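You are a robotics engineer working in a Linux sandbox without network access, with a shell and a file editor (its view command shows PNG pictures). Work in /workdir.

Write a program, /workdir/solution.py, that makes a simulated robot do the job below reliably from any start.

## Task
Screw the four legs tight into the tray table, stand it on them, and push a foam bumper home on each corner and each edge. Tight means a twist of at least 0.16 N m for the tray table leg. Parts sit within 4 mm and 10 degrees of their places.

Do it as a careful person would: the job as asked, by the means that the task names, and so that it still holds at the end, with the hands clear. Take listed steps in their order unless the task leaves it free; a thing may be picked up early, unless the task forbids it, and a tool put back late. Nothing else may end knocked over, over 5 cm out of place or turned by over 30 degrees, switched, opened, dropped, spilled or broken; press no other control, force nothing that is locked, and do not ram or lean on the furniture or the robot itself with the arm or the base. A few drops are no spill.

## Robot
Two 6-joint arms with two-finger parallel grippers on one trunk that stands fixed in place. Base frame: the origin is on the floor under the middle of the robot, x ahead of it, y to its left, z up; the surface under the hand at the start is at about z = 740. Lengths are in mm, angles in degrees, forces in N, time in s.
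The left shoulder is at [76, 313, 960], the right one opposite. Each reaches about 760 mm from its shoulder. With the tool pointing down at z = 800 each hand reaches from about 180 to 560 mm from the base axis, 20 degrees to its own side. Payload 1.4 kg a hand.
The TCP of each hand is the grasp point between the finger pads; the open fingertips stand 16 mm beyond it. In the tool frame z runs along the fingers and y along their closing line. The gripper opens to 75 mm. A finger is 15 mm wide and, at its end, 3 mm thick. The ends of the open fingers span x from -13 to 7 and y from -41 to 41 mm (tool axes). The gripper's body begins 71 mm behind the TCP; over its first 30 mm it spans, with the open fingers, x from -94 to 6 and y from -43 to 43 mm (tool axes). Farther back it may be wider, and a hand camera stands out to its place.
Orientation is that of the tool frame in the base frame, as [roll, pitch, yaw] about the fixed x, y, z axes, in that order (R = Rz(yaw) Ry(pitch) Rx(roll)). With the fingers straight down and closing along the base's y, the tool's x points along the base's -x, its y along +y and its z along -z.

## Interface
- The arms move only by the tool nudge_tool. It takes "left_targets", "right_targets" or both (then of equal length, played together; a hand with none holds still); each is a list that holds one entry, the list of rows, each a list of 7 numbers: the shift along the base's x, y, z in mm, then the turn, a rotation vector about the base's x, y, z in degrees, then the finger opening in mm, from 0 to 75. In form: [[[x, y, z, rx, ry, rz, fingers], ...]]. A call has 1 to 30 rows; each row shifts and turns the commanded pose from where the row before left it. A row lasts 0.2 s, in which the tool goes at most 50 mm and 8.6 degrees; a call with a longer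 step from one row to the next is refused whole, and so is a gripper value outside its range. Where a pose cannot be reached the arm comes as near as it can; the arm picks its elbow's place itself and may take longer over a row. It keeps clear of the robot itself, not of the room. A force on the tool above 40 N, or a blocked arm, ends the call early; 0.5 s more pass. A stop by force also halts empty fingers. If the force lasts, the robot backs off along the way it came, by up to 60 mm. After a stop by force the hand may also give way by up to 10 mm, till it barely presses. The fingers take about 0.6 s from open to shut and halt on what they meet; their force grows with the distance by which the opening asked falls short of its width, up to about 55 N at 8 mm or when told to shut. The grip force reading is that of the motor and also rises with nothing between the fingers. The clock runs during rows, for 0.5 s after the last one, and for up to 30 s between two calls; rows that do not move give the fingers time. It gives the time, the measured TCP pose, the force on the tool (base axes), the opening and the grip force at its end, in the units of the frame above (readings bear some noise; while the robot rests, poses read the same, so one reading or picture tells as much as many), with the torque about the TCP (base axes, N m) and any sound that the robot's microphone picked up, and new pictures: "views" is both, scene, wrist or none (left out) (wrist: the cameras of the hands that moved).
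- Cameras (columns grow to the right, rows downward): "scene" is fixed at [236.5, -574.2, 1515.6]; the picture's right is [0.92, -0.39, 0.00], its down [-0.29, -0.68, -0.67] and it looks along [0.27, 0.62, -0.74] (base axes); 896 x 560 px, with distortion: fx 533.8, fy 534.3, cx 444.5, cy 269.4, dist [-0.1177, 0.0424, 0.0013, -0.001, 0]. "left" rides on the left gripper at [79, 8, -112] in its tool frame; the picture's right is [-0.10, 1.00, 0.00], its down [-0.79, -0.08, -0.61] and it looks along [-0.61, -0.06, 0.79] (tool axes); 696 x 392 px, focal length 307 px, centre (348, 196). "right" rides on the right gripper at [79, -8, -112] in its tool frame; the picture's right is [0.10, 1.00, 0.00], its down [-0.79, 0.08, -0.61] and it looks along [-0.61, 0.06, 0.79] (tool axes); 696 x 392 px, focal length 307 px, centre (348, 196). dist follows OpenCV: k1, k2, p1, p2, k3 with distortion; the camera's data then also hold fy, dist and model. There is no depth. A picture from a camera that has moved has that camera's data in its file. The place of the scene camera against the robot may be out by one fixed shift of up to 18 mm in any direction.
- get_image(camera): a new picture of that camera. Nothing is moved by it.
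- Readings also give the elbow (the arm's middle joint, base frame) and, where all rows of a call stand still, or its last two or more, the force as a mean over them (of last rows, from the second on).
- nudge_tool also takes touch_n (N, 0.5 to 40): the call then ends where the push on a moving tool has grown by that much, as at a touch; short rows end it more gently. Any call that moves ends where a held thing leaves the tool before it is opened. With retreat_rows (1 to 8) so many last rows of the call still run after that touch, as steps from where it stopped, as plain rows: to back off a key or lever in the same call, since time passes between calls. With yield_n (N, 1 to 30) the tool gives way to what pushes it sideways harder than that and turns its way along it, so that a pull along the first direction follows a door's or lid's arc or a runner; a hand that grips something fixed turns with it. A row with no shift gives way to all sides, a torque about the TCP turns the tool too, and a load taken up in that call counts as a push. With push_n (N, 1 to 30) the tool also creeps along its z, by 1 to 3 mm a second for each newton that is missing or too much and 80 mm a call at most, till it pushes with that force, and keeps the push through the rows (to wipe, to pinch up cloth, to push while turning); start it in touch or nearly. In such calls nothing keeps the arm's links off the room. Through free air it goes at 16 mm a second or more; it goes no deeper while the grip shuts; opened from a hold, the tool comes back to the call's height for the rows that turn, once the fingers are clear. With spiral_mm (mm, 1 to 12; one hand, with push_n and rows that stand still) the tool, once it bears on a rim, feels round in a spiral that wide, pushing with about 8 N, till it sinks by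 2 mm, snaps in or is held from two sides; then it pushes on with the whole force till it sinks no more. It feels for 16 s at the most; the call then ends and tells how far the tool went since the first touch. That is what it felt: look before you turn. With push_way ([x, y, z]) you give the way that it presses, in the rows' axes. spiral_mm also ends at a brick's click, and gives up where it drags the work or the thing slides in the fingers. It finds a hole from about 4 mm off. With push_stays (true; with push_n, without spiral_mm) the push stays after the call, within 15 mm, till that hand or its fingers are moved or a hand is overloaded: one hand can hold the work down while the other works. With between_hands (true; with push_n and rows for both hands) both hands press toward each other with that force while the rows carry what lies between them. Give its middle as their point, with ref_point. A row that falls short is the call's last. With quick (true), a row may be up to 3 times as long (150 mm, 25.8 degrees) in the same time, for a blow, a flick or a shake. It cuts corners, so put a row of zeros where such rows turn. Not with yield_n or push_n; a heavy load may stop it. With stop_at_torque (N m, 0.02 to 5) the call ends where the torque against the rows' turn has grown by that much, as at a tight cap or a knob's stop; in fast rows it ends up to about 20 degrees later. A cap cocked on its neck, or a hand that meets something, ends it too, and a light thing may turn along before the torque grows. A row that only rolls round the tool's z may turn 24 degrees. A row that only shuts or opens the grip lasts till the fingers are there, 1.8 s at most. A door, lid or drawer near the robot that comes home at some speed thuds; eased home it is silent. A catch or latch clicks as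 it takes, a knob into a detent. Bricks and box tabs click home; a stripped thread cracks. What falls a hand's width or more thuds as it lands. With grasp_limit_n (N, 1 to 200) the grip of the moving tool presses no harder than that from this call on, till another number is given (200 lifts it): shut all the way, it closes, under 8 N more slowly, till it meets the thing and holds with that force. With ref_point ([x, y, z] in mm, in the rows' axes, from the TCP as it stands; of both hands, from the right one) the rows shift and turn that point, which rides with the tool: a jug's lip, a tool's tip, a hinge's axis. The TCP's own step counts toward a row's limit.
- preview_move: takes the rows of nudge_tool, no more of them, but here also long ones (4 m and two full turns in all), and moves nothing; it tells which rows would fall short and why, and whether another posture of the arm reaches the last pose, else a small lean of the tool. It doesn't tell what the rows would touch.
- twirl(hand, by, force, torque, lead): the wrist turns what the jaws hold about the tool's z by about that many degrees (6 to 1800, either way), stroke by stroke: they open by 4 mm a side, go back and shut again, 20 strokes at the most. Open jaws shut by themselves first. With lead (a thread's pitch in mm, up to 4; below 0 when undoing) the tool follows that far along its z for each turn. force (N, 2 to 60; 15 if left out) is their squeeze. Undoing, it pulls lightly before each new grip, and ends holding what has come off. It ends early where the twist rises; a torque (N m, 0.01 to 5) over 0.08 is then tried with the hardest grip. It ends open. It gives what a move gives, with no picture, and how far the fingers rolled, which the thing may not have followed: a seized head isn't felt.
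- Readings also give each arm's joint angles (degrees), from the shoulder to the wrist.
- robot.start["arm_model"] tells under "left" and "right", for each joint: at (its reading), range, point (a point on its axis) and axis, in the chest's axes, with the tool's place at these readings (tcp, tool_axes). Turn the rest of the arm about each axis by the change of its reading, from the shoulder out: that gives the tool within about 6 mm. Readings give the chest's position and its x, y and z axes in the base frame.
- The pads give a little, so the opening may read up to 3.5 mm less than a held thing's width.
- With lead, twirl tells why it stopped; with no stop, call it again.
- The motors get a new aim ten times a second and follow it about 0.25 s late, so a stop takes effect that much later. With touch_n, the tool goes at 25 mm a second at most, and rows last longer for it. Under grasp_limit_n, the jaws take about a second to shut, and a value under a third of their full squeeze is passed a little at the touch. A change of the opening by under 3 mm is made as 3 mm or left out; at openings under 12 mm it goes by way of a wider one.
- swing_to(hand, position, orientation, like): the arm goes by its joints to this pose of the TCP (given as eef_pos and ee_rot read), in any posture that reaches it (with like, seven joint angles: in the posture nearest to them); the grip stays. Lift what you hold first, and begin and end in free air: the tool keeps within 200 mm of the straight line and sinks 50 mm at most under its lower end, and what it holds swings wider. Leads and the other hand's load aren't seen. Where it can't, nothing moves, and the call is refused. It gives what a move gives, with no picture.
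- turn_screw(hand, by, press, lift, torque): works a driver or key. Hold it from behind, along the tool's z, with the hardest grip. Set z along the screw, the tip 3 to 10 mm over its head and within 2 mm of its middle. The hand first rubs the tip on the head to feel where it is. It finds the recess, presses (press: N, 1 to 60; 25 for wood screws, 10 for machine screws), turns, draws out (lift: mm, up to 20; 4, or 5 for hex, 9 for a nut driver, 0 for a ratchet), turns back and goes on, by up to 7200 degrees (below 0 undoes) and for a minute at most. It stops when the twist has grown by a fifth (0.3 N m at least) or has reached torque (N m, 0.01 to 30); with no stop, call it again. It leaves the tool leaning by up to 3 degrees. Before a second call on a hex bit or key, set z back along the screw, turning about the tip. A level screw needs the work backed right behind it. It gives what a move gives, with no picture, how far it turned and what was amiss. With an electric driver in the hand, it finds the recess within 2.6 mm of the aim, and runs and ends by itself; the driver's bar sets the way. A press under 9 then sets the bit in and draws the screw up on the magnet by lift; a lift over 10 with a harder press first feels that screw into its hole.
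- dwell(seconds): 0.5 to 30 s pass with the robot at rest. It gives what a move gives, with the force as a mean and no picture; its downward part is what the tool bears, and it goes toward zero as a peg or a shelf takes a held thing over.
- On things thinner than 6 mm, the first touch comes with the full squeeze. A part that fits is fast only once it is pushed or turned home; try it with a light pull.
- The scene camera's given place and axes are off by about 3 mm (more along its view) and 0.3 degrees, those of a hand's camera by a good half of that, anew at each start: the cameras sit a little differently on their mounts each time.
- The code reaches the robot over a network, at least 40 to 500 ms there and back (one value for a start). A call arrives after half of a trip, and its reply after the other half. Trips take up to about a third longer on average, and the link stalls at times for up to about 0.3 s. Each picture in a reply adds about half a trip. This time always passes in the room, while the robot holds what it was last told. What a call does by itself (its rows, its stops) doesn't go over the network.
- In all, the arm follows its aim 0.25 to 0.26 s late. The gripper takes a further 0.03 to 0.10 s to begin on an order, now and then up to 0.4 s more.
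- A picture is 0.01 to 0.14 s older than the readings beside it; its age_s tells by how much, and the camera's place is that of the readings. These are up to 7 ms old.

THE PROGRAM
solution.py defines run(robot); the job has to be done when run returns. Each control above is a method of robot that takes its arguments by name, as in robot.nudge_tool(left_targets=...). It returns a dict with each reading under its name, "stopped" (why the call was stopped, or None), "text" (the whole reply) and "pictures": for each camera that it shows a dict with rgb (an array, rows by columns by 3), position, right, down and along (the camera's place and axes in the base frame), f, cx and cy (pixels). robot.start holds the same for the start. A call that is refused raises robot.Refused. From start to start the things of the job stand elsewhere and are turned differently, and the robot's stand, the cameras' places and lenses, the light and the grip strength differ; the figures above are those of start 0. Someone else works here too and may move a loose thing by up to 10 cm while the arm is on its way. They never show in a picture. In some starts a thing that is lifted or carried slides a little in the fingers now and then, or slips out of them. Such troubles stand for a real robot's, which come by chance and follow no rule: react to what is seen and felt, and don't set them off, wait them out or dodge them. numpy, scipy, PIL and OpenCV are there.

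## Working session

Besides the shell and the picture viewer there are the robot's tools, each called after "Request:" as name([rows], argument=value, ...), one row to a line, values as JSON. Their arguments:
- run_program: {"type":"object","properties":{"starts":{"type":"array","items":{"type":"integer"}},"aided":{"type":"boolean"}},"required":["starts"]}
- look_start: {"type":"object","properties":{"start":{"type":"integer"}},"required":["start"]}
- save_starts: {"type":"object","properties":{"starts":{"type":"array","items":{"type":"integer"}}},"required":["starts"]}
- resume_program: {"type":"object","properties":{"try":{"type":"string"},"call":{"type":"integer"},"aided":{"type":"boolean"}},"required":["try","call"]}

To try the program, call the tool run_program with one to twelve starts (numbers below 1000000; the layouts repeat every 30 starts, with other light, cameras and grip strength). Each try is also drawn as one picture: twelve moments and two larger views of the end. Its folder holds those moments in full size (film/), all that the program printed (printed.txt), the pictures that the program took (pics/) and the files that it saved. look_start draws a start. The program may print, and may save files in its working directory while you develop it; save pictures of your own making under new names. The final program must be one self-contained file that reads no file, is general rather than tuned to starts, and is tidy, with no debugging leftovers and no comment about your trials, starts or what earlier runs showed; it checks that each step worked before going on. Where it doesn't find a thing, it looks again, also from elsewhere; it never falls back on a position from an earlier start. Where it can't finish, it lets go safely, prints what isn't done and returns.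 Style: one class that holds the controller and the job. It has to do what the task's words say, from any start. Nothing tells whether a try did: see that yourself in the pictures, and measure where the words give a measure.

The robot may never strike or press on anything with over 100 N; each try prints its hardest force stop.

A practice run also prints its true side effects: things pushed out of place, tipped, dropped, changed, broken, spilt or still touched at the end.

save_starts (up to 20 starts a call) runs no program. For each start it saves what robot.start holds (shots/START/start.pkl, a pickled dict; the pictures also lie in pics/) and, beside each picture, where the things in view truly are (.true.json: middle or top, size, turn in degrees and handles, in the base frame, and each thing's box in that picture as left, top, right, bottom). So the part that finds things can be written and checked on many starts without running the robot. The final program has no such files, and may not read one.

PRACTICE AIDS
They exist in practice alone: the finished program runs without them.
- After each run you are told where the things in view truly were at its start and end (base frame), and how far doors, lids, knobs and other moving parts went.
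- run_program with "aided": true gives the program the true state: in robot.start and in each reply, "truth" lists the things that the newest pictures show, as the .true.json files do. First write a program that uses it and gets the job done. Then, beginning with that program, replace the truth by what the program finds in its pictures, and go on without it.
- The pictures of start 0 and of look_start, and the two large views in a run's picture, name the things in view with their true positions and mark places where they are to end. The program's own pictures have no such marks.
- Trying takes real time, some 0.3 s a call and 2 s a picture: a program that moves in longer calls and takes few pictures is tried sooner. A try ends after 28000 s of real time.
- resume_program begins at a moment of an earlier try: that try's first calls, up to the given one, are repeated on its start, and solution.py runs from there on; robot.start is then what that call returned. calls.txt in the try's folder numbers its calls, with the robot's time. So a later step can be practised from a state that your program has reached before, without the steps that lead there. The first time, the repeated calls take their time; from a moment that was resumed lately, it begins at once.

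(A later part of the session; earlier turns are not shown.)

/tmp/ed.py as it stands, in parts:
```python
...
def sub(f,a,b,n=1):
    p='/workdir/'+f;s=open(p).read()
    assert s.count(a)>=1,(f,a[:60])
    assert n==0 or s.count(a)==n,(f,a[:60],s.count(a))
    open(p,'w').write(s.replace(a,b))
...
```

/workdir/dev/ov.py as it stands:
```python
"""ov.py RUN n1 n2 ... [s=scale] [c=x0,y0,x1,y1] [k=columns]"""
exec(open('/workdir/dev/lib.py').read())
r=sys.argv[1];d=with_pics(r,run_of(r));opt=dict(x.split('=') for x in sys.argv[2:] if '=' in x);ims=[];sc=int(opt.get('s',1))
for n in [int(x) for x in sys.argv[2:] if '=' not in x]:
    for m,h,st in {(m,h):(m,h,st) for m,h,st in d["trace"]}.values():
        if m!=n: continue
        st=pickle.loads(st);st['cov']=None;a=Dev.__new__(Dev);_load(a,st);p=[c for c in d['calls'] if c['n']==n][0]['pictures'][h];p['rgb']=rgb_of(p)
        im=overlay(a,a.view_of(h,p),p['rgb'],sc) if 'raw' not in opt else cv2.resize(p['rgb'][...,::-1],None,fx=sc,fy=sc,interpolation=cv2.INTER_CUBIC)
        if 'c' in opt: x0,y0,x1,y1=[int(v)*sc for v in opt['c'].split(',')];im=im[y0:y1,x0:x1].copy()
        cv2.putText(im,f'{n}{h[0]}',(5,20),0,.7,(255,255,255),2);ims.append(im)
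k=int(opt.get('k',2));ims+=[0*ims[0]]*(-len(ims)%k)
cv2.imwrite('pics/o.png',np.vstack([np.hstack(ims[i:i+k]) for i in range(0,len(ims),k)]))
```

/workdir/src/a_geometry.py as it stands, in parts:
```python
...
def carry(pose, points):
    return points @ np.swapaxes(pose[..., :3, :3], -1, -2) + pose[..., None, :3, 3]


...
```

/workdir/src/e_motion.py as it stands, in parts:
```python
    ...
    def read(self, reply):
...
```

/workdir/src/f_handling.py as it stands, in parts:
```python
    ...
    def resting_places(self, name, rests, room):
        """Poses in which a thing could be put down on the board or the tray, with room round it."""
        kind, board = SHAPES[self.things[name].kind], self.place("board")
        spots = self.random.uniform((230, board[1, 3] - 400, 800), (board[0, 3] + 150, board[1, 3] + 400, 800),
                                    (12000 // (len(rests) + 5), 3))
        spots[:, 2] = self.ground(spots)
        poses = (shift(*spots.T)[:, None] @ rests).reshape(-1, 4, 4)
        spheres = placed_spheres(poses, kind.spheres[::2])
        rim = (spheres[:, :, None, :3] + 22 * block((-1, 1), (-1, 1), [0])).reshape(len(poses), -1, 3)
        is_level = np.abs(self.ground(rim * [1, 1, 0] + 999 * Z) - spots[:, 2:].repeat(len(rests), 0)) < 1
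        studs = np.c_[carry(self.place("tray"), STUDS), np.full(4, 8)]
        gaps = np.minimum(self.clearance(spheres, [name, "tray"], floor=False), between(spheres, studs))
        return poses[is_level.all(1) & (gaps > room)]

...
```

Request:
run_program(starts=[0,1,2,3,4,5,7,8,9,12,16,25], aided=true)

```text
start 0: the program ran to its end; ended at 735 s after 268 calls; force stops 0; side effects: none; picture: runs/054_start0/film.png
truly, at the start (base frame, mm): tray table top middle [460.0, 60.0, 760.0], turned -90.0 degrees; tray table leg middle [553.0, 462.0, 761.0], turned -27.0 degrees; tray table leg middle [754.0, 419.0, 756.0], turned -5.0 degrees; tray table leg middle [553.0, 269.0, 762.0], turned -94.0 degrees; tray table leg middle [571.0, 352.0, 762.0], turned -36.0 degrees; corner bumper middle [421.0, 294.0, 762.0], turned 45.0 degrees; corner bumper middle [421.0, 394.0, 762.0], turned 45.0 degrees; corner bumper middle [331.0, 294.0, 762.0], turned 45.0 degrees; corner bumper middle [331.0, 394.0, 762.0], turned 45.0 degrees; long edge bumper middle [460.0, -161.0, 762.0], turned 0.0 degrees; short edge bumper middle [380.0, -286.0, 762.0], turned 0.0 degrees; long edge bumper middle [460.0, -223.0, 762.0], turned 0.0 degrees; short edge bumper middle [540.0, -286.0, 762.0], turned 0.0 degrees; work board middle [460.0, 60.0, 743.0], turned -90.0 degrees
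truly, at the end (base frame, mm): tray table top middle [377.0, 48.0, 760.0], turned -92.0 degrees; tray table leg middle [439.0, -72.0, 825.0], turned 40.0 degrees; tray table leg middle [973.0, 387.0, 755.0], turned -8.0 degrees; tray table leg middle [305.0, -67.0, 825.0], turned 131.0 degrees; tray table leg middle [315.0, 167.0, 825.0], turned 101.0 degrees; corner bumper middle [421.0, 294.0, 762.0], turned 45.0 degrees; corner bumper middle [421.0, 394.0, 762.0], turned 46.0 degrees; corner bumper middle [331.0, 294.0, 762.0], turned 45.0 degrees; corner bumper middle [331.0, 394.0, 762.0], turned 45.0 degrees; long edge bumper middle [460.0, -160.0, 762.0], turned 0.0 degrees; short edge bumper middle [380.0, -285.0, 762.0], turned 0.0 degrees; long edge bumper middle [460.0, -222.0, 762.0], turned 0.0 degrees; short edge bumper middle [540.0, -285.0, 762.0], turned 0.0 degrees
next_step: no loose leg is within reach
next_step: no loose leg is within reach
next_step: no loose leg is within reach
next_step: no loose leg is within reach
next_step: no loose leg is within reach
next_step: no loose leg is within reach
next_step: no loose leg is within reach
Not done: the leg 2 isn't screwed tight; the table doesn't stand on its legs; the corner bumper 1 isn't pushed home; the corner bumper 2 isn't pushed home; the corner bumper 3 isn't pushed home; the corner bumper 4 isn't pushed home; the long bumper 1 isn't pushed home; the long bumper 2 isn't pushed home; the short bumper 1 isn't pushed home; the short bumper 2 isn't pushed home
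calls 268 time 735.0 cpu 55 wall 893

start 1: the program ran to its end; ended at 628 s after 213 calls; force stops 0; side effects: tray leg3 on the floor; tray leg4 on the floor; picture: runs/054_start1/film.png
truly, at the start (base frame, mm): tray table top middle [453.0, 21.0, 760.0], turned 175.0 degrees; tray table leg middle [632.0, 401.0, 761.0], turned -175.0 degrees; tray table leg middle [535.0, 184.0, 762.0], turned 158.0 degrees; tray table leg middle [593.0, 339.0, 762.0], turned 146.0 degrees; tray table leg middle [590.0, 251.0, 762.0], turned -157.0 degrees; corner bumper middle [421.0, 244.0, 762.0], turned 45.0 degrees; corner bumper middle [421.0, 344.0, 762.0], turned 45.0 degrees; corner bumper middle [331.0, 244.0, 762.0], turned 45.0 degrees; corner bumper middle [331.0, 344.0, 762.0], turned 45.0 degrees; long edge bumper middle [460.0, -211.0, 762.0], turned 0.0 degrees; short edge bumper middle [380.0, -336.0, 762.0], turned 0.0 degrees; long edge bumper middle [460.0, -273.0, 762.0], turned 0.0 degrees; short edge bumper middle [540.0, -336.0, 762.0], turned 0.0 degrees; work board middle [460.0, 10.0, 743.0], turned -90.0 degrees
truly, at the end (base frame, mm): tray table top middle [448.0, 23.0, 760.0], turned 175.0 degrees; tray table leg middle [632.0, 398.0, 761.0], turned -86.0 degrees; corner bumper middle [421.0, 244.0, 762.0], turned 45.0 degrees; corner bumper middle [421.0, 344.0, 762.0], turned 45.0 degrees; corner bumper middle [331.0, 244.0, 762.0], turned 45.0 degrees; corner bumper middle [331.0, 344.0, 762.0], turned 45.0 degrees; long edge bumper middle [460.0, -211.0, 762.0], turned 0.0 degrees; short edge bumper middle [380.0, -336.0, 762.0], turned 0.0 degrees; long edge bumper middle [460.0, -273.0, 762.0],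 turned 0.0 degrees; short edge bumper middle [540.0, -336.0, 762.0], turned 0.0 degrees
next_step: the leg 4 or the tray is not where it was
next_step: the leg 4 was not found
next_step: the leg 4 was not found
next_step: the leg 4 was not found
next_step: the leg 1 or the tray is not where it was
next_step: the leg 1 was not found
next_step: the leg 1 was not found
Not done: the leg 1 isn't screwed tight; the leg 2 isn't screwed tight; the leg 4 isn't screwed tight; the table doesn't stand on its legs; the corner bumper 1 isn't pushed home; the corner bumper 2 isn't pushed home; the corner bumper 3 isn't pushed home; the corner bumper 4 isn't pushed home; the long bumper 1 isn't pushed home; the long bumper 2 isn't pushed home; the short bumper 1 isn't pushed home; the short bumper 2 isn't pushed home
calls 213 time 628.3 cpu 75 wall 702

start 2: the program ran to its end; ended at 1477 s after 530 calls; force stops 0; side effects: none; picture: runs/054_start2/film.png
truly, at the start (base frame, mm): tray table top middle [360.0, -40.0, 760.0], turned -90.0 degrees; tray table leg middle [507.0, 170.0, 761.0], turned 173.0 degrees; tray table leg middle [354.0, 388.0, 760.0], turned -176.0 degrees; tray table leg middle [462.0, 328.0, 762.0], turned -57.0 degrees; tray table leg middle [213.0, 442.0, 756.0], turned -80.0 degrees; corner bumper middle [321.0, 194.0, 762.0], turned 45.0 degrees; corner bumper middle [321.0, 294.0, 762.0], turned 45.0 degrees; corner bumper middle [231.0, 194.0, 762.0], turned 45.0 degrees; corner bumper middle [231.0, 294.0, 762.0], turned 45.0 degrees; long edge bumper middle [360.0, -261.0, 762.0], turned 0.0 degrees; short edge bumper middle [280.0, -386.0, 762.0], turned 0.0 degrees; long edge bumper middle [360.0, -323.0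, 762.0], turned 0.0 degrees; short edge bumper middle [440.0, -386.0, 762.0], turned 0.0 degrees; work board middle [360.0, -40.0, 743.0], turned -90.0 degrees; tray table leaflet middle [728.0, -60.0, 873.0], turned -88.0 degrees
truly, at the end (base frame, mm): tray table top middle [367.0, 1.0, 864.0], turned -93.0 degrees; tray table leg middle [402.0, -118.0, 780.0], turned -8.0 degrees; tray table leg middle [414.0, 116.0, 780.0], turned 80.0 degrees; tray table leg middle [444.0, -120.0, 907.0], turned 94.0 degrees; tray table leg middle [456.0, 114.0, 907.0], turned -113.0 degrees; corner bumper middle [311.0, -242.0, 763.0], turned -43.0 degrees; corner bumper middle [399.0, 151.0, 962.0], turned 104.0 degrees; corner bumper middle [320.0, -148.0, 770.0], turned -76.0 degrees; corner bumper middle [336.0, 155.0, 770.0], turned -111.0 degrees; long edge bumper middle [295.0, -2.0, 761.0], turned 85.0 degrees; short edge bumper middle [280.0, -386.0, 762.0], turned 0.0 degrees; long edge bumper middle [276.0, -185.0, 787.0], turned 109.0 degrees; short edge bumper middle [440.0, -386.0, 762.0], turned 0.0 degrees
next_step: the leg 3 didn't find its stud
next_step: the leg 3 has moved
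next_step: the long bumper 2 has come off the rim
next_step: the tray is not where it was
next_step: a move was stopped: stopped in row 8 (right hand): the held thing left the tool; the commanded pose is now the measured one
next_step: the table can't be taken onto its feet
next_step: the table can't be taken onto its feet
Not done: the table doesn't stand on its legs; the long bumper 1 isn't pushed home; the long bumper 2 isn't pushed home; the short bumper 1 isn't pushed home; the short bumper 2 isn't pushed home
calls 530 time 1476.8 cpu 134 wall 2004

start 3: the program ran to its end; ended at 850 s after 321 calls; force stops 0; side effects: tray leg1 on the floor; picture: runs/054_start3/film.png
truly, at the start (base frame, mm): tray table top middle [460.0, -90.0, 760.0], turned -90.0 degrees; tray table leg middle [640.0, 57.0, 760.0], turned 95.0 degrees; tray table leg middle [589.0, 165.0, 761.0], turned 168.0 degrees; tray table leg middle [658.0, 226.0, 756.0], turned 86.0 degrees; tray table leg middle [517.0, 315.0, 761.0], turned -137.0 degrees; corner bumper middle [421.0, 144.0, 762.0], turned 45.0 degrees; corner bumper middle [421.0, 244.0, 762.0], turned 45.0 degrees; corner bumper middle [331.0, 144.0, 762.0], turned 45.0 degrees; corner bumper middle [331.0, 244.0, 762.0], turned 45.0 degrees; long edge bumper middle [460.0, -311.0, 762.0], turned 0.0 degrees; short edge bumper middle [380.0, -436.0, 762.0], turned 0.0 degrees; long edge bumper middle [460.0, -373.0, 762.0], turned 0.0 degrees; short edge bumper middle [540.0, -436.0, 762.0], turned 0.0 degrees; work board middle [460.0, -90.0, 743.0], turned -90.0 degrees
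truly, at the end (base frame, mm): tray table top middle [372.0, -56.0, 760.0], turned -91.0 degrees; tray table leg middle [488.0, -430.0, 16.0], turned 33.0 degrees; tray table leg middle [304.0, -173.0, 825.0], turned -2.0 degrees; tray table leg middle [307.0, 61.0, 825.0], turned 167.0 degrees; tray table leg middle [438.0, -174.0, 825.0], turned 78.0 degrees; corner bumper middle [421.0, 144.0, 762.0], turned 45.0 degrees; corner bumper middle [421.0, 244.0, 762.0], turned 45.0 degrees; corner bumper middle [331.0, 144.0, 762.0], turned 45.0 degrees; corner bumper middle [331.0, 244.0, 762.0], turned 45.0 degrees; long edge bumper middle [460.0, -311.0, 762.0], turned 0.0 degrees; short edge bumper middle [380.0, -436.0, 762.0], turned 0.0 degrees; long edge bumper middle [460.0, -373.0, 762.0], turned 0.0 degrees; short edge bumper middle [540.0, -436.0, 762.0], turned 0.0 degrees
next_step: a move was stopped: stopped in row 6 (left hand): the held thing left the tool; the commanded pose is now the measured one
next_step: the leg 1 was not found
next_step: the leg 1 was not found
next_step: the leg 1 was not found
next_step: the leg 1 was not found
next_step: a move was stopped: stopped in row 5 (left hand): the held thing left the tool; the commanded pose is now the measured one
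next_step: no loose leg is within reach
next_step: no loose leg is within reach
next_step: no loose leg is within reach
next_step: no loose leg is within reach
next_step: no loose leg is within reach
next_step: no loose leg is within reach
next_step: no loose leg is within reach
next_step: no loose leg is within reach
Not done: the leg 1 isn't screwed tight; the table doesn't stand on its legs; the corner bumper 1 isn't pushed home; the corner bumper 2 isn't pushed home; the corner bumper 3 isn't pushed home; the corner bumper 4 isn't pushed home; the long bumper 1 isn't pushed home; the long bumper 2 isn't pushed home; the short bumper 1 isn't pushed home; the short bumper 2 isn't pushed home
calls 321 time 849.6 cpu 78 wall 984

start 4: the program ran to its end; ended at 2226 s after 746 calls; force stops 0; side effects: none; picture: runs/054_start4/film.png
truly, at the start (base frame, mm): tray table top middle [410.0, 110.0, 760.0], turned -90.0 degrees; tray table leg middle [416.0, 525.0, 761.0], turned 175.0 degrees; tray table leg middle [572.0, 203.0, 761.0], turned -144.0 degrees; tray table leg middle [583.0, 89.0, 761.0], turned -133.0 degrees; tray table leg middle [513.0, 523.0, 761.0], turned 102.0 degrees; corner bumper middle [371.0, 344.0, 762.0], turned 45.0 degrees; corner bumper middle [371.0, 444.0, 762.0], turned 45.0 degrees; corner bumper middle [281.0, 344.0, 762.0], turned 45.0 degrees; corner bumper middle [281.0, 444.0, 762.0], turned 45.0 degrees; long edge bumper middle [410.0, -111.0, 762.0], turned 0.0 degrees; short edge bumper middle [330.0, -236.0, 762.0], turned 0.0 degrees; long edge bumper middle [410.0, -173.0, 762.0], turned 0.0 degrees; short edge bumper middle [490.0, -236.0, 762.0], turned 0.0 degrees; work board middle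 [410.0, 110.0, 743.0], turned -90.0 degrees
truly, at the end (base frame, mm): tray table top middle [342.0, 138.0, 876.0], turned -86.0 degrees; tray table leg middle [400.0, 259.0, 811.0], turned -149.0 degrees; tray table leg middle [418.0, 26.0, 811.0], turned 103.0 degrees; tray table leg middle [267.0, 249.0, 811.0], turned -96.0 degrees; tray table leg middle [284.0, 16.0, 811.0], turned 10.0 degrees; corner bumper middle [454.0, -6.0, 884.0], turned 49.0 degrees; corner bumper middle [432.0, 296.0, 884.0], turned 139.0 degrees; corner bumper middle [252.0, -21.0, 884.0], turned -41.0 degrees; corner bumper middle [230.0, 281.0, 884.0], turned -131.0 degrees; long edge bumper middle [414.0, -127.0, 762.0], turned -2.0 degrees; short edge bumper middle [330.0, -234.0, 762.0], turned 0.0 degrees; long edge bumper middle [410.0, -171.0, 762.0], turned 0.0 degrees; short edge bumper middle [490.0, -234.0, 762.0], turned 0.0 degrees
next_step: the long bumper 1 didn't go onto the rim
next_step: the long bumper 1 didn't go onto the rim
next_step: the long bumper 1 didn't go onto the rim
next_step: the long bumper 1 didn't go onto the rim
next_step: the long bumper 1 didn't go onto the rim
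next_step: the long bumper 1 didn't go onto the rim
next_step: the long bumper 1 didn't go onto the rim
next_step: the long bumper 1 didn't go onto the rim
Not done: the long bumper 1 isn't pushed home; the long bumper 2 isn't pushed home; the short bumper 1 isn't pushed home; the short bumper 2 isn't pushed home
calls 746 time 2226.1 cpu 138 wall 3231

start 5: the program ran to its end; ended at 1652 s after 565 calls; force stops 0; side effects: none; picture: runs/054_start5/film.png
truly, at the start (base frame, mm): tray table top middle [360.0, 60.0, 760.0], turned -90.0 degrees; tray table leg middle [406.0, 440.0, 761.0], turned 136.0 degrees; tray table leg middle [580.0, 20.0, 756.0], turned 155.0 degrees; tray table leg middle [405.0, 385.0, 811.0], turned 12.0 degrees; tray table leg middle [482.0, 381.0, 762.0], turned -148.0 degrees; corner bumper middle [321.0, 294.0, 762.0], turned 45.0 degrees; corner bumper middle [321.0, 394.0, 762.0], turned 45.0 degrees; corner bumper middle [231.0, 294.0, 762.0], turned 45.0 degrees; corner bumper middle [231.0, 394.0, 762.0], turned 45.0 degrees; long edge bumper middle [360.0, -161.0, 762.0], turned 0.0 degrees; short edge bumper middle [280.0, -286.0, 762.0], turned 0.0 degrees; long edge bumper middle [360.0, -223.0, 762.0], turned 0.0 degrees; short edge bumper middle [440.0, -286.0, 762.0], turned 0.0 degrees; work board middle [360.0, 60.0, 743.0], turned -90.0 degrees; tray table leaflet middle [710.0, 86.0, 873.0], turned -96.0 degrees
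truly, at the end (base frame, mm): tray table top middle [353.0, 69.0, 876.0], turned -91.0 degrees; tray table leg middle [284.0, -47.0, 811.0], turned 6.0 degrees; corner bumper middle [457.0, 218.0, 884.0], turned 134.0 degrees; corner bumper middle [451.0, -85.0, 884.0], turned 44.0 degrees; corner bumper middle [249.0, -80.0, 884.0], turned -46.0 degrees; corner bumper middle [255.0, 222.0, 884.0], turned -136.0 degrees; long edge bumper middle [243.0, 71.0, 884.0], turned -91.0 degrees; short edge bumper middle [350.0, -91.0, 884.0], turned -1.0 degrees; long edge bumper middle [463.0, 66.0, 884.0], turned 89.0 degrees; short edge bumper middle [356.0, 229.0, 884.0], turned 179.0 degrees
next_step: a move was stopped: out of reach
The table is assembled.
calls 565 time 1652.2 cpu 143 wall 2283

start 7: the program ran to its end; ended at 1427 s after 512 calls; force stops 0; side effects: none; picture: runs/054_start7/film.png
truly, at the start (base frame, mm): tray table top middle [346.0, -53.0, 760.0], turned 93.0 degrees; tray table leg middle [545.0, 278.0, 761.0], turned 106.0 degrees; tray table leg middle [565.0, 337.0, 761.0], turned 99.0 degrees; tray table leg middle [457.0, 247.0, 762.0], turned -168.0 degrees; tray table leg middle [435.0, 388.0, 760.0], turned -176.0 degrees; corner bumper middle [371.0, 194.0, 762.0], turned 45.0 degrees; corner bumper middle [371.0, 294.0, 762.0], turned 45.0 degrees; corner bumper middle [281.0, 194.0, 762.0], turned 45.0 degrees; corner bumper middle [281.0, 294.0, 762.0], turned 45.0 degrees; long edge bumper middle [410.0, -261.0, 762.0], turned 0.0 degrees; short edge bumper middle [330.0, -386.0, 762.0], turned 0.0 degrees; long edge bumper middle [410.0, -323.0, 762.0], turned 0.0 degrees; short edge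 bumper middle [490.0, -386.0, 762.0], turned 0.0 degrees; work board middle [410.0, -40.0, 743.0], turned -90.0 degrees
truly, at the end (base frame, mm): tray table top middle [451.0, -15.0, 876.0], turned 98.0 degrees; tray table leg middle [534.0, -121.0, 811.0], turned 98.0 degrees; tray table leg middle [401.0, -140.0, 811.0], turned 1.0 degrees; tray table leg middle [368.0, 92.0, 811.0], turned -10.0 degrees; corner bumper middle [573.0, -150.0, 884.0], turned 53.0 degrees; corner bumper middle [529.0, 150.0, 884.0], turned 143.0 degrees; corner bumper middle [372.0, -179.0, 884.0], turned -37.0 degrees; corner bumper middle [329.0, 121.0, 884.0], turned -127.0 degrees; long edge bumper middle [324.0, -31.0, 884.0], turned -89.0 degrees; short edge bumper middle [330.0, -386.0, 762.0], turned 0.0 degrees; long edge bumper middle [587.0, 7.0, 883.0], turned 84.0 degrees; short edge bumper middle [490.0, -386.0, 762.0], turned 0.0 degrees
next_step: a move was stopped: the arm didn't follow
next_step: a move was stopped: stopped in row 10 (right hand): the arm was blocked; the commanded pose is now the measured one
next_step: the long bumper 1 has come off the rim
next_step: the tray is not where it was
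next_step: the long bumper 1 was not found
next_step: the long bumper 1 was not found
Not done: the long bumper 1 isn't pushed home; the long bumper 2 isn't pushed home; the short bumper 1 isn't pushed home; the short bumper 2 isn't pushed home
calls 512 time 1427.3 cpu 124 wall 1885

start 8: the program ran to its end; ended at 1822 s after 668 calls; force stops 1, the hardest at 46 N; side effects: tray strip3 is still touched; picture: runs/054_start8/film.png
truly, at the start (base frame, mm): tray table top middle [358.0, 12.0, 760.0], turned 177.0 degrees; tray table leg middle [346.0, 177.0, 761.0], turned -116.0 degrees; tray table leg middle [517.0, 385.0, 761.0], turned -56.0 degrees; tray table leg middle [519.0, 196.0, 761.0], turned -97.0 degrees; tray table leg middle [422.0, 359.0, 762.0], turned 152.0 degrees; corner bumper middle [321.0, 294.0, 762.0], turned 45.0 degrees; corner bumper middle [321.0, 394.0, 762.0], turned 45.0 degrees; corner bumper middle [231.0, 294.0, 762.0], turned 45.0 degrees; corner bumper middle [231.0, 394.0, 762.0], turned 45.0 degrees; long edge bumper middle [360.0, -161.0, 762.0], turned 0.0 degrees; short edge bumper middle [280.0, -286.0, 762.0], turned 0.0 degrees; long edge bumper middle [360.0, -223.0, 762.0], turned 0.0 degrees; short edge bumper middle [440.0, -286.0, 762.0], turned 0.0 degrees; work board middle [360.0, 60.0, 743.0], turned -90.0 degrees; tray table leaflet middle [690.0, 79.0, 873.0], turned -88.0 degrees
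truly, at the end (base frame, mm): tray table top middle [362.0, 88.0, 876.0], turned -78.0 degrees; tray table leg middle [402.0, 217.0, 811.0], turned 64.0 degrees; tray table leg middle [271.0, 188.0, 811.0], turned -52.0 degrees; corner bumper middle [429.0, 258.0, 884.0], turned 147.0 degrees; corner bumper middle [231.0, 215.0, 884.0], turned -123.0 degrees; long edge bumper middle [254.0, 65.0, 884.0], turned -78.0 degrees; short edge bumper middle [281.0, -285.0, 762.0], turned 0.0 degrees; long edge bumper middle [242.0, 434.0, 1056.0], turned -143.0 degrees; short edge bumper middle [441.0, -285.0, 762.0], turned 0.0 degrees
next_step: a move was stopped: stopped in row 7 (left hand): the held thing left the tool; the commanded pose is now the measured one
next_step: a move was stopped: stopped in row 6 (left hand): the held thing left the tool; the commanded pose is now the measured one
next_step: a move was stopped: stopped in row 9 (left hand): the held thing left the tool; the commanded pose is now the measured one
next_step: the left arm has no free way back
next_step: the left arm has no free way back
next_step: a move was stopped: stopped in row 20 (right hand): the force on the tool passed its limit at 46 N (the readings are from after the stop); the commanded pose is now the measured one
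next_step: the left arm has no free way
next_step: a move was stopped: out of reach
next_step: the left arm has no free way
next_step: the long bumper 2 has come off the rim
next_step: the tray is not where it was
next_step: the long bumper 2 was not found
Not done: the long bumper 2 isn't pushed home; the short bumper 1 isn't pushed home; the short bumper 2 isn't pushed home
calls 668 time 1821.5 cpu 170 wall 2456

start 9: the program ran to its end; ended at 1156 s after 408 calls; force stops 0; side effects: tray leg3 on the floor; picture: runs/054_start9/film.png
truly, at the start (base frame, mm): tray table top middle [442.0, -51.0, 760.0], turned 82.0 degrees; tray table leg middle [695.0, 113.0, 755.0], turned 164.0 degrees; tray table leg middle [601.0, 373.0, 761.0], turned -163.0 degrees; tray table leg middle [710.0, 46.0, 756.0], turned 167.0 degrees; tray table leg middle [621.0, 272.0, 761.0], turned -117.0 degrees; corner bumper middle [421.0, 194.0, 762.0], turned 45.0 degrees; corner bumper middle [421.0, 294.0, 762.0], turned 45.0 degrees; corner bumper middle [331.0, 194.0, 762.0], turned 45.0 degrees; corner bumper middle [331.0, 294.0, 762.0], turned 45.0 degrees; long edge bumper middle [460.0, -261.0, 762.0], turned 0.0 degrees; short edge bumper middle [380.0, -386.0, 762.0], turned 0.0 degrees; long edge bumper middle [460.0, -323.0, 762.0], turned 0.0 degrees; short edge bumper middle [540.0, -386.0, 762.0], turned 0.0 degrees; work board middle [460.0, -40.0, 743.0], turned -90.0 degrees
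truly, at the end (base frame, mm): tray table top middle [441.0, -54.0, 760.0], turned 81.0 degrees; tray table leg middle [357.0, -160.0, 825.0], turned -122.0 degrees; tray table leg middle [490.0, -180.0, 825.0], turned 128.0 degrees; tray table leg middle [288.0, -29.0, 40.0], turned -30.0 degrees; tray table leg middle [132.0, 129.0, 61.0], turned 61.0 degrees; corner bumper middle [421.0, 194.0, 762.0], turned 45.0 degrees; corner bumper middle [420.0, 294.0, 762.0], turned 44.0 degrees; corner bumper middle [331.0, 194.0, 762.0], turned 45.0 degrees; corner bumper middle [331.0, 294.0, 762.0], turned 45.0 degrees; long edge bumper middle [460.0, -260.0, 762.0], turned 0.0 degrees; short edge bumper middle [380.0, -385.0, 762.0], turned 0.0 degrees; long edge bumper middle [460.0, -322.0, 762.0], turned 0.0 degrees; short edge bumper middle [540.0, -385.0, 762.0], turned 0.0 degrees
next_step: the leg 2 or the tray is not where it was
next_step: the leg 2 was not found
next_step: the leg 2 was not found
next_step: the leg 2 was not found
next_step: a move was stopped: stopped in row 6 (left hand): the held thing left the tool; the commanded pose is now the measured one
next_step: a move was stopped: stopped in row 22 (left hand): the held thing left the tool; the commanded pose is now the measured one
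next_step: the leg 3 or the tray is not where it was
next_step: the leg 3 was not found
next_step: the leg 3 was not found
next_step: the leg 3 was not found
next_step: no loose leg is within reach
Not done: the leg 2 isn't screwed tight; the leg 3 isn't screwed tight; the table doesn't stand on its legs; the corner bumper 1 isn't pushed home; the corner bumper 2 isn't pushed home; the corner bumper 3 isn't pushed home; the corner bumper 4 isn't pushed home; the long bumper 1 isn't pushed home; the long bumper 2 isn't pushed home; the short bumper 1 isn't pushed home; the short bumper 2 isn't pushed home
calls 408 time 1155.6 cpu 119 wall 1314

start 12: the program ran to its end; ended at 1969 s after 714 calls; force stops 1, the hardest at 40 N; side effects: none; picture: runs/054_start12/film.png
truly, at the start (base frame, mm): tray table top middle [460.0, 110.0, 760.0], turned -90.0 degrees; tray table leg middle [705.0, 117.0, 756.0], turned 165.0 degrees; tray table leg middle [622.0, 376.0, 761.0], turned 169.0 degrees; tray table leg middle [304.0, 143.0, 762.0], turned -170.0 degrees; tray table leg middle [424.0, 537.0, 760.0], turned -8.0 degrees; corner bumper middle [421.0, 344.0, 762.0], turned 45.0 degrees; corner bumper middle [421.0, 444.0, 762.0], turned 45.0 degrees; corner bumper middle [331.0, 344.0, 762.0], turned 45.0 degrees; corner bumper middle [331.0, 444.0, 762.0], turned 45.0 degrees; long edge bumper middle [460.0, -111.0, 762.0], turned 0.0 degrees; short edge bumper middle [380.0, -236.0, 762.0], turned 0.0 degrees; long edge bumper middle [460.0, -173.0, 762.0], turned 0.0 degrees; short edge bumper middle [540.0, -236.0, 762.0], turned 0.0 degrees; work board middle [460.0, 110.0, 743.0], turned -90.0 degrees
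truly, at the end (base frame, mm): tray table top middle [360.0, 118.0, 876.0], turned -88.0 degrees; tray table leg middle [290.0, 233.0, 811.0], turned -76.0 degrees; tray table leg middle [424.0, 237.0, 811.0], turned 99.0 degrees; corner bumper middle [465.0, -31.0, 884.0], turned 47.0 degrees; corner bumper middle [457.0, 272.0, 884.0], turned 137.0 degrees; corner bumper middle [255.0, 267.0, 884.0], turned -133.0 degrees; short edge bumper middle [381.0, -234.0, 762.0], turned 0.0 degrees; long edge bumper middle [536.0, 81.0, 762.0], turned 48.0 degrees; short edge bumper middle [297.0, 146.0, 906.0], turned 96.0 degrees
next_step: the leg 1 or the tray is not where it was
next_step: a move was stopped: the arm didn't follow
next_step: a move was stopped: stopped in row 14 (left hand): the held thing left the tool; the commanded pose is now the measured one
next_step: a move was stopped: stopped in row 3 (left hand): the arm was blocked (arm near the robot's body); the commanded pose is now the measured one
next_step: the corner bumper 4 didn't go onto the rim
next_step: a move was stopped: the arm didn't follow
next_step: the long bumper 2 has come off the rim
next_step: the short bumper 2 was not found
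next_step: the short bumper 2 was not found
next_step: the short bumper 2 was not found
next_step: a move was stopped: the arm didn't follow
Not done: the long bumper 2 isn't pushed home; the short bumper 1 isn't pushed home; the short bumper 2 isn't pushed home
calls 714 time 1969.2 cpu 201 wall 2538

start 16: the program ran to its end; ended at 1693 s after 688 calls; force stops 0; side effects: none; picture: runs/054_start16/film.png
truly, at the start (base frame, mm): tray table top middle [360.0, -90.0, 760.0], turned -90.0 degrees; tray table leg middle [626.0, 155.0, 756.0], turned 143.0 degrees; tray table leg middle [551.0, 20.0, 759.0], turned 24.0 degrees; tray table leg middle [574.0, -80.0, 757.0], turned 32.0 degrees; tray table leg middle [605.0, 79.0, 779.0], turned -38.0 degrees; corner bumper middle [321.0, 144.0, 762.0], turned 45.0 degrees; corner bumper middle [321.0, 244.0, 762.0], turned 45.0 degrees; corner bumper middle [231.0, 144.0, 762.0], turned 45.0 degrees; corner bumper middle [231.0, 244.0, 762.0], turned 45.0 degrees; long edge bumper middle [360.0, -311.0, 762.0], turned 0.0 degrees; short edge bumper middle [280.0, -436.0, 762.0], turned 0.0 degrees; long edge bumper middle [360.0, -373.0, 762.0], turned 0.0 degrees; short edge bumper middle [440.0, -436.0, 762.0], turned 0.0 degrees; work board middle [360.0, -90.0, 743.0], turned -90.0 degrees
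truly, at the end (base frame, mm): tray table top middle [344.0, -86.0, 876.0], turned -91.0 degrees; tray table leg middle [276.0, -202.0, 811.0], turned -81.0 degrees; tray table leg middle [410.0, -203.0, 811.0], turned 30.0 degrees; tray table leg middle [279.0, 32.0, 811.0], turned 107.0 degrees; corner bumper middle [444.0, -238.0, 884.0], turned 44.0 degrees; corner bumper middle [245.0, 67.0, 884.0], turned -136.0 degrees; corner bumper middle [447.0, 64.0, 884.0], turned 134.0 degrees; corner bumper middle [325.0, -178.0, 906.0], turned -104.0 degrees; long edge bumper middle [359.0, -310.0, 762.0], turned 0.0 degrees; short edge bumper middle [279.0, -435.0, 762.0], turned 0.0 degrees; long edge bumper middle [359.0, -372.0, 762.0], turned 0.0 degrees; short edge bumper middle [439.0, -435.0, 762.0], turned 0.0 degrees
next_step: a move was stopped: stopped in row 6 (right hand): the arm was blocked; the commanded pose is now the measured one
next_step: a move was stopped: stopped in row 15 (right hand): the arm was blocked (hand on something outside); the commanded pose is now the measured one
next_step: a move was stopped: stopped in row 1 (left hand): the held thing left the tool; the commanded pose is now the measured one
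next_step: a move was stopped: stopped in row 6 (left hand): the held thing left the tool; the commanded pose is now the measured one
Not done: the corner bumper 4 isn't pushed home; the long bumper 1 isn't pushed home; the long bumper 2 isn't pushed home; the short bumper 1 isn't pushed home; the short bumper 2 isn't pushed home
calls 688 time 1693.3 cpu 149 wall 2119

start 25: the program ran to its end; ended at 758 s after 276 calls; force stops 0; side effects: tray leg4 on the floor; picture: runs/054_start25/film.png
truly, at the start (base frame, mm): tray table top middle [460.0, 160.0, 760.0], turned -90.0 degrees; tray table leg middle [587.0, 557.0, 761.0], turned -58.0 degrees; tray table leg middle [658.0, 495.0, 756.0], turned -94.0 degrees; tray table leg middle [311.0, 179.0, 761.0], turned -21.0 degrees; tray table leg middle [678.0, 321.0, 755.0], turned 161.0 degrees; corner bumper middle [421.0, 394.0, 762.0], turned 45.0 degrees; corner bumper middle [421.0, 494.0, 762.0], turned 45.0 degrees; corner bumper middle [331.0, 394.0, 762.0], turned 45.0 degrees; corner bumper middle [331.0, 494.0, 762.0], turned 45.0 degrees; long edge bumper middle [460.0, -61.0, 762.0], turned 0.0 degrees; short edge bumper middle [380.0, -186.0, 762.0], turned 0.0 degrees; long edge bumper middle [460.0, -123.0, 762.0], turned 0.0 degrees; short edge bumper middle [540.0, -186.0, 762.0], turned 0.0 degrees; work board middle [460.0, 160.0, 743.0], turned -90.0 degrees
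truly, at the end (base frame, mm): tray table top middle [373.0, 195.0, 760.0], turned -89.0 degrees; tray table leg middle [443.0, 80.0, 825.0], turned 94.0 degrees; tray table leg middle [303.0, 311.0, 825.0], turned -159.0 degrees; tray table leg middle [309.0, 77.0, 825.0], turned -162.0 degrees; corner bumper middle [422.0, 394.0, 762.0], turned 45.0 degrees; corner bumper middle [422.0, 494.0, 762.0], turned 45.0 degrees; corner bumper middle [332.0, 394.0, 762.0], turned 45.0 degrees; corner bumper middle [332.0, 494.0, 762.0], turned 45.0 degrees; long edge bumper middle [460.0, -60.0, 762.0], turned 0.0 degrees; short edge bumper middle [380.0, -185.0, 762.0], turned 0.0 degrees; long edge bumper middle [460.0, -122.0, 762.0], turned 0.0 degrees; short edge bumper middle [540.0, -185.0, 762.0], turned 0.0 degrees
next_step: the leg 2 or the tray is not where it was
next_step: the leg 2 was not found
next_step: the leg 2 was not found
next_step: the leg 2 was not found
next_step: no loose leg is within reach
next_step: no loose leg is within reach
next_step: no loose leg is within reach
next_step: no loose leg is within reach
next_step: no loose leg is within reach
next_step: no loose leg is within reach
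next_step: no loose leg is within reach
Not done: the leg 2 isn't screwed tight; the table doesn't stand on its legs; the corner bumper 1 isn't pushed home; the corner bumper 2 isn't pushed home; the corner bumper 3 isn't pushed home; the corner bumper 4 isn't pushed home; the long bumper 1 isn't pushed home; the long bumper 2 isn't pushed home; the short bumper 1 isn't pushed home; the short bumper 2 isn't pushed home
calls 276 time 758.2 cpu 63 wall 933
```

```bash
cd /workdir; cat dev/v.sh; X='look|cand|twist|bore|grip' dev/v.sh 054_start1 0 120 | cut -c1-200 | head -70
```

```text
#!/bin/bash
# v.sh RUN from to
awk -v a=$2 -v b=$3 '{n=substr($1,2)+0; if ($1 ~ /^\[/ && n>=a && n<=b) print}' /workdir/runs/$1/log.txt | grep -v -E "${X:- look |cand|MARK pick_up|FAILED|  grip }" | sed -e 's/; the commanded pose is now the measured one//; s/ (hand on something outside)//; s/array//; s/  */ /g' | cut -c1-${W:-190}
[12 34] search board True [461.5 5.2 746. ] [0. 0. 1.] -1.0
[12 34] search tray True [454.3 16.9 751.5] [0. 0. 1.] -5.0
[12 34] search leaflet True [778.9 -69.8 746. ] [0. 0. 1.] 0.0
[12 34] search long bumper 1 True [ 458.3 -218.2 762.6] [-0. 0. -1.] 180.0
[12 34] search long bumper 2 True [ 457.9 -279.4 764.1] [-0. -0.1 -1. ] 180.0
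[12 34] search short bumper 1 True [ 378. -340.1 762.5] [-0. 0. -1.] 179.0
[12 34] search short bumper 2 True [ 536.3 -341.3 762.9] [ 0. -0. 1.] -1.0
[12 34] search corner bumper 1 True [440.6 229.5 763.9] [-0. -0. 1.] 90.0
[12 34] search corner bumper 2 True [442.3 328.5 765.1] [-0. 0.1 1. ] 89.0
[12 34] search corner bumper 3 True [353.5 329.7 764.2] [-0. 0. 1.] 89.0
[12 34] search corner bumper 4 True [352.2 231.1 763.2] [-0. 0. 1.] 89.0
[12 34] search leg 1 True [599.8 334.6 761.6] [-0.8 0.6 -0. ] -125.0
[12 34] search leg 2 True [639.3 395.5 761.1] [-1. -0.1 0. ] -86.0
[12 34] search leg 3 True [540. 181.7 762.2] [-0.9 0.4 0. ] -113.0
[12 34] search leg 4 True [595.4 247.1 761.8] [-0.9 -0.4 -0. ] -68.0
[12 34] MARK check_slot short bumper 2
[16 69] search short bumper 2 True [ 537.9 -341.8 761.9] [-0. -0.1 1. ] -1.0
[20 78] MARK find leg 3
[22 83] search leg 3 True [508.2 175.7 763.2] [-0.9 0.3 0. ] -109.0
[24 88] MARK stand_up leg 3 right
[24 88] plan leg 3 left 4.2 slant 53 at [-1.7 4.6 20.8] to [263.9 43.8 805. ] [0. 0. 1.]
[24 88] MARK pick_up left leg 3 30
[29 98] MARK set_down left
[34 111] MARK set_on_stud right leg 3 2
[34 111] MARK pick_up right leg 3 29
[58 177] MARK screw_in right leg 3
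[83 274] MARK stand_up leg 4 left
[83 274] plan leg 4 left 3.6 slant 45 at [ 0.1 3.6 30.1] to [243.3 37.4 805. ] [0. 0. 1.]
[83 274] MARK pick_up left leg 4 30
[88 285] MARK set_down left
[93 300] MARK set_on_stud left leg 4 1
[93 300] MARK pick_up left leg 4 29
[94 305] SOUND heard: thud
[95 306] FAILED pick_up the leg 4 or the tray is not where it was
[95 306] FAILED set_on_stud the leg 4 or the tray is not where it was
[95 306] MISHAP the leg 4 or the tray is not where it was ['next_step', 'next_leg_step', 'set_on_stud', 'pick_up', 'reach']
[95 306] MARK let_go 
[98 311] MARK find leg 4
[101 321] search leg 4 False
[104 334] search leg 4 False
[106 339] search leg 4 False
[108 347] search leg 4 False
[110 353] search leg 4 False
[112 360] search leg 4 False
[114 367] search leg 4 False
[116 372] search leg 4 False
[116 372] FAILED find the leg 4 was not found
[116 372] MISHAP the leg 4 was not found ['next_step', 'find']
[116 372] MARK let_go 
[118 375] MARK find leg 4
[120 380] search leg 4 False
```

```bash
cd /workdir && python3 dev/ov.py 054_start1 90 95 31 36 s=1 k=2 | head; for s in 0 3 9 25; do echo == $s; X='look|cand|twist|bore|grip|search|MARK (pick_up|set_down|let_go|screw|find)|FAILED' dev/v.sh 054_start$s 13 400 | cut -c1-170 | head -24; done
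```

```text
== 0
[14 58] MARK stand_up leg 4 right
[14 58] plan leg 4 None
[14 58] plan leg 4 left 6.3 slant 94 at [-0. 4.2 1.6] to [444.7 82.9 773.4] [ 0.3 1. -0. ]
[27 88] MARK stand_up leg 4 right
[27 88] plan leg 4 left 3.7 slant 53 at [-0.1 1.8 3.2] to [250. -41.5 805. ] [0. 0. 1.]
[37 115] MARK set_on_stud right leg 4 3
[72 229] MARK stand_up leg 3 left
[72 229] plan leg 3 left 3.7 slant 48 at [-0. 2.7 20.2] to [254. 64.1 805. ] [0. 0. 1.]
[83 255] MARK set_on_stud left leg 3 2
[113 359] MARK shift_tray 
[113 359] MARK drag 
[132 403] MARK stand_up leg 1 right
[132 403] plan leg 1 None
[132 403] plan leg 1 left 7.2 slant 105 at [-0.4 6. -0.6] to [516.4 390.9 761. ] [-0.5 0.9 -0. ]
[150 440] MARK stand_up leg 1 right
[150 440] plan leg 1 left 4.1 slant 43 at [ 1.4 3.3 -0.5] to [322.8 43.5 823.7] [0. 0. 1.]
[160 464] MARK set_on_stud right leg 1 0
[205 605] MARK stand_up leg 2 left
[205 605] plan leg 2 None
[205 605] plan leg 2 None
[205 605] MARK rake leg 2
[212 630] MARK stand_up leg 2 left
[212 630] plan leg 2 None
[212 630] plan leg 2 None
== 3
[18 68] MARK stand_up leg 4 right
[18 68] plan leg 4 left 4.8 slant 45 at [-0.1 5.5 11.5] to [256.4 -79.9 805. ] [0. 0. 1.]
[23 82] STOPPED stopped in row 6 (left hand): the held thing left the tool
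[25 84] MISHAP a move was stopped: stopped in row 6 (left hand): the held thing left the tool ['next_leg_step', 'stand_up', 'pick_up', 'glide', 'drive']
[35 102] MARK stand_up leg 1 right
[35 102] plan leg 1 None
[35 102] plan leg 1 left 5.5 slant 84 at [ 3.8 11.1 -26.9] to [ 243.2 -125. 755. ] [-0.3 1. -0. ]
[45 128] SOUND heard: thud
[67 181] MISHAP the leg 1 was not found ['next_step', 'next_leg_step', 'confirm', 'find']
[86 225] MISHAP the leg 1 was not found ['next_step', 'find']
[106 273] MISHAP the leg 1 was not found ['next_step', 'find']
[125 315] MISHAP the leg 1 was not found ['next_step', 'find']
[129 323] MARK stand_up leg 4 right
[129 323] plan leg 4 left 5.2 slant 59 at [ 1.1 8.2 -6.1] to [400.8 -75.2 823.6] [0. 0. 1.]
[139 349] MARK set_on_stud right leg 4 3
[173 464] MARK stand_up leg 2 left
[173 464] plan leg 2 left 8.8 slant 73 at [ 2.9 10.7 53. ] to [258.2 -82.9 805. ] [0. 0. 1.]
[185 495] MARK set_on_stud left leg 2 2
[217 605] MARK shift_tray 
[217 605] MARK drag 
[235 644] MARK stand_up leg 3 right
[235 644] plan leg 3 left 3.7 slant 43 at [ 0.1 1.5 37. ] to [235.7 -85. 805. ] [0. 0. 1.]
[242 659] STOPPED stopped in row 5 (left hand): the held thing left the tool
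[244 661] MISHAP a move was stopped: stopped in row 5 (left hand): the held thing left the tool ['stand_up', 'set_down', 'travel', 'follow', 'drive']
== 9
[18 71] MARK stand_up leg 3 right
[18 71] plan leg 3 None
[18 71] plan leg 3 None
[20 74] MARK stand_up leg 4 right
[20 74] plan leg 4 None
[20 74] plan leg 4 None
[22 78] MARK stand_up leg 2 right
[22 78] plan leg 2 left 3.3 slant 42 at [0.7 3.5 0.4] to [239.7 71.7 805. ] [0. 0. 1.]
[32 103] SOUND heard: thud
[32 103] MARK set_on_stud right leg 2 2
[35 113] MISHAP the leg 2 or the tray is not where it was ['next_step', 'next_leg_step', 'set_on_stud', 'pick_up', 'reach']
[54 158] MISHAP the leg 2 was not found ['next_step', 'find']
[74 212] MISHAP the leg 2 was not found ['next_step', 'find']
[93 262] MISHAP the leg 2 was not found ['next_step', 'find']
[97 270] MARK stand_up leg 3 right
[97 270] plan leg 3 None
[97 270] plan leg 3 None
[99 273] MARK stand_up leg 4 right
[99 273] plan leg 4 None
[99 273] plan leg 4 None
[101 277] MARK stand_up leg 1 right
[101 277] plan leg 1 left 3.0 slant 53 at [ 0. 0. 36.9] to [ 452.4 -133.4 823.6] [0. 0. 1.]
[112 308] MARK set_on_stud right leg 1 2
[152 446] MARK stand_up leg 3 right
== 25
[14 59] MARK stand_up leg 1 left
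[14 59] plan leg 1 left 3.3 slant 54 at [0.2 1.4 4.6] to [433.3 213.2 823.5] [0. 0. 1.]
[23 86] MARK set_on_stud left leg 1 3
[58 202] MARK stand_up leg 2 left
[58 202] plan leg 2 left 4.9 slant 52 at [-0.9 8.4 16. ] to [245. 501.2 805. ] [0. 0. 1.]
[68 225] MARK set_on_stud left leg 2 2
[69 229] SOUND heard: thud
[70 230] MISHAP the leg 2 or the tray is not where it was ['next_step', 'next_leg_step', 'set_on_stud', 'pick_up', 'reach']
[89 273] MISHAP the leg 2 was not found ['next_step', 'find']
[109 320] MISHAP the leg 2 was not found ['next_step', 'find']
[127 360] MISHAP the leg 2 was not found ['next_step', 'find']
[131 366] MARK stand_up leg 3 left
[131 366] plan leg 3 None
[131 366] plan leg 3 left 7.3 slant 73 at [ -3.1 9.1 -17.3] to [429.8 117.3 773.4] [ 0. 1. -0.]
[144 401] MARK stand_up leg 3 left
[144 401] plan leg 3 left 3.9 slant 54 at [-0.8 2.4 27.7] to [470.3 273.6 823.6] [0. 0. 1.]
[154 428] MARK set_on_stud left leg 3 2
[188 538] MARK shift_tray 
[188 538] MARK drag 
[206 580] MARK stand_up leg 4 left
[206 580] plan leg 4 left 3.8 slant 50 at [ 1.1 4.6 -8.4] to [301.4 188.3 823.7] [0. 0. 1.]
[216 605] MARK set_on_stud left leg 4 0
[259 739] MISHAP no loose leg is within reach ['next_step', 'next_leg_step']
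[261 741] MISHAP no loose leg is within reach ['next_step', 'next_leg_step']
```

View /workdir/pics/o.png

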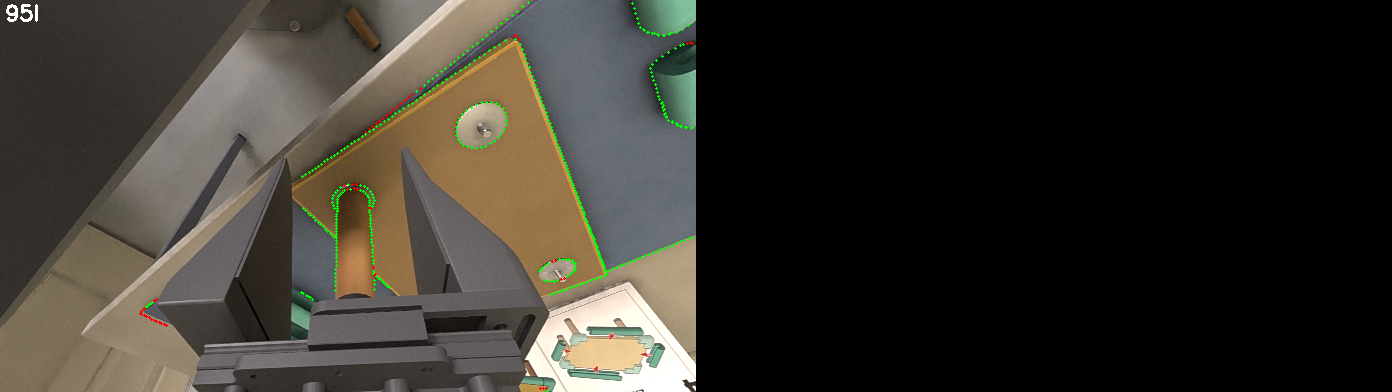

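```bash
cd /workdir && python3 - <<'EOF'
exec(open('/workdir/dev/ed.py').read())
sub('src/f_handling.py','''        spots = self.random.uniform((230, board[1, 3] - 400, 800), (board[0, 3] + 150, board[1, 3] + 400, 800),
                                    (12000 // (len(rests) + 5), 3))
''','''        spots = carry(board, self.random.uniform((-150, -395, 50), (150, 395, 50), (12000 // (len(rests) + 5), 3)))
''')
sub('src/f_handling.py','''        return poses[is_level.all(1) & (gaps > room)]''','''        return poses[is_level.all(1) & (gaps > room) & (poses[:, 0, 3] > 230)]''')
EOF
X='cand|twist|bore' dev/v.sh 054_start0 200 222; python3 dev/ov.py 054_start0 205 208 209 210 211 212 s=1 k=2 | head -3; python3 dev/call.py 054_start0 208 209 210 | cut -c1-400
```

```text
[205 605] look left innov 1.9 0.36 
[205 605] MARK stand_up leg 2 left
[205 605] plan leg 2 None
[205 605] plan leg 2 None
[205 605] MARK rake leg 2
[207 612] look left innov 2.1 0.35 
[212 630] look left innov 0.1 0.02 
[212 630] MARK stand_up leg 2 left
[212 630] plan leg 2 None
[212 630] plan leg 2 None
[212 630] MARK rake leg 2
[214 636] look left innov 0.8 0.41 bod:108/0.57/0.59 le2:661/0.80/0.57
[218 650] look left innov 1.2 0.2 bod:146/0.68/0.53 le2:514/0.09/0.09!
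[220 653] look left innov 0.5 0.07 
[220 653] MARK find leg 2
[222 657] look left innov 0.7 0.25 
[222 657] search leg 2 True [653.1 426.8 758.4] [-0. -1. 0.] -2.0
208 nudge_tool {} 28
   time: 618.3 | left_eef_pos: [752.2, 419.1, 781.0] | left_ee_rot: [117.5, -2.2, 85.2] | left_ft_force: [5.0, -0.5, 0.3] | left_ft_torque: [0.0, 0.07, 0.01] | left_grip_width: 0.0 | left_finger_force: 42.4 | left_joint angles: [-8.9, 74.1, 0.0, 63.8, -19.8, 78.9, -98.3] | right_eef_pos: [444.3, -70.4, 915.7] | right_ee_rot: [-179.5, 1.3, 163.5] | right_ft_force: [-0.9, -0.8, 0.0] | right_ft_torqu
209 nudge_tool {} 28
   time: 624.5 | left_eef_pos: [658.9, 427.1, 803.9] | left_ee_rot: [119.4, -1.4, 85.3] | left_ft_force: [1.5, -0.1, -2.2] | left_ft_torque: [-0.02, -0.03, 0.05] | left_grip_width: 0.0 | left_finger_force: 42.5 | left_joint angles: [-11.7, 54.1, 0.0, 99.5, -33.3, 76.4, -99.4] | right_eef_pos: [444.4, -70.7, 915.3] | right_ee_rot: [-179.4, 1.3, 163.5] | right_ft_force: [-2.4, 0.1, -0.5] | right_ft_
210 swing_to {'hand': 'left', 'position': [658.8999999999999, 427.1, 803.9000000000001], 'orientation': [119.39999999999998, -1.400000000000002, 85.30000000000001], 'like': [-11.675813012573416, 54.118832997546406, 0.0, 99.54059653914427, -33.34225931784292, 76.46026531759256, -99.40233288386733]} 0
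   time: 625.5 | left_eef_pos: [659.0, 426.2, 803.0] | left_ee_rot: [119.5, -1.4, 85.3] | left_ft_force: [-0.2, -0.5, 0.4] | left_ft_torque: [-0.01, 0.03, 0.0] | left_grip_width: 0.0 | left_finger_force: 42.8 | left_joint angles: [-11.6, 54.2, 0.0, 99.5, -33.3, 76.5, -99.4] | right_eef_pos: [444.4, -70.7, 915.2] | right_ee_rot: [-179.4, 1.3, 163.4] | right_ft_force: [-0.4, -0.3, 0.4] | right_ft_to
```

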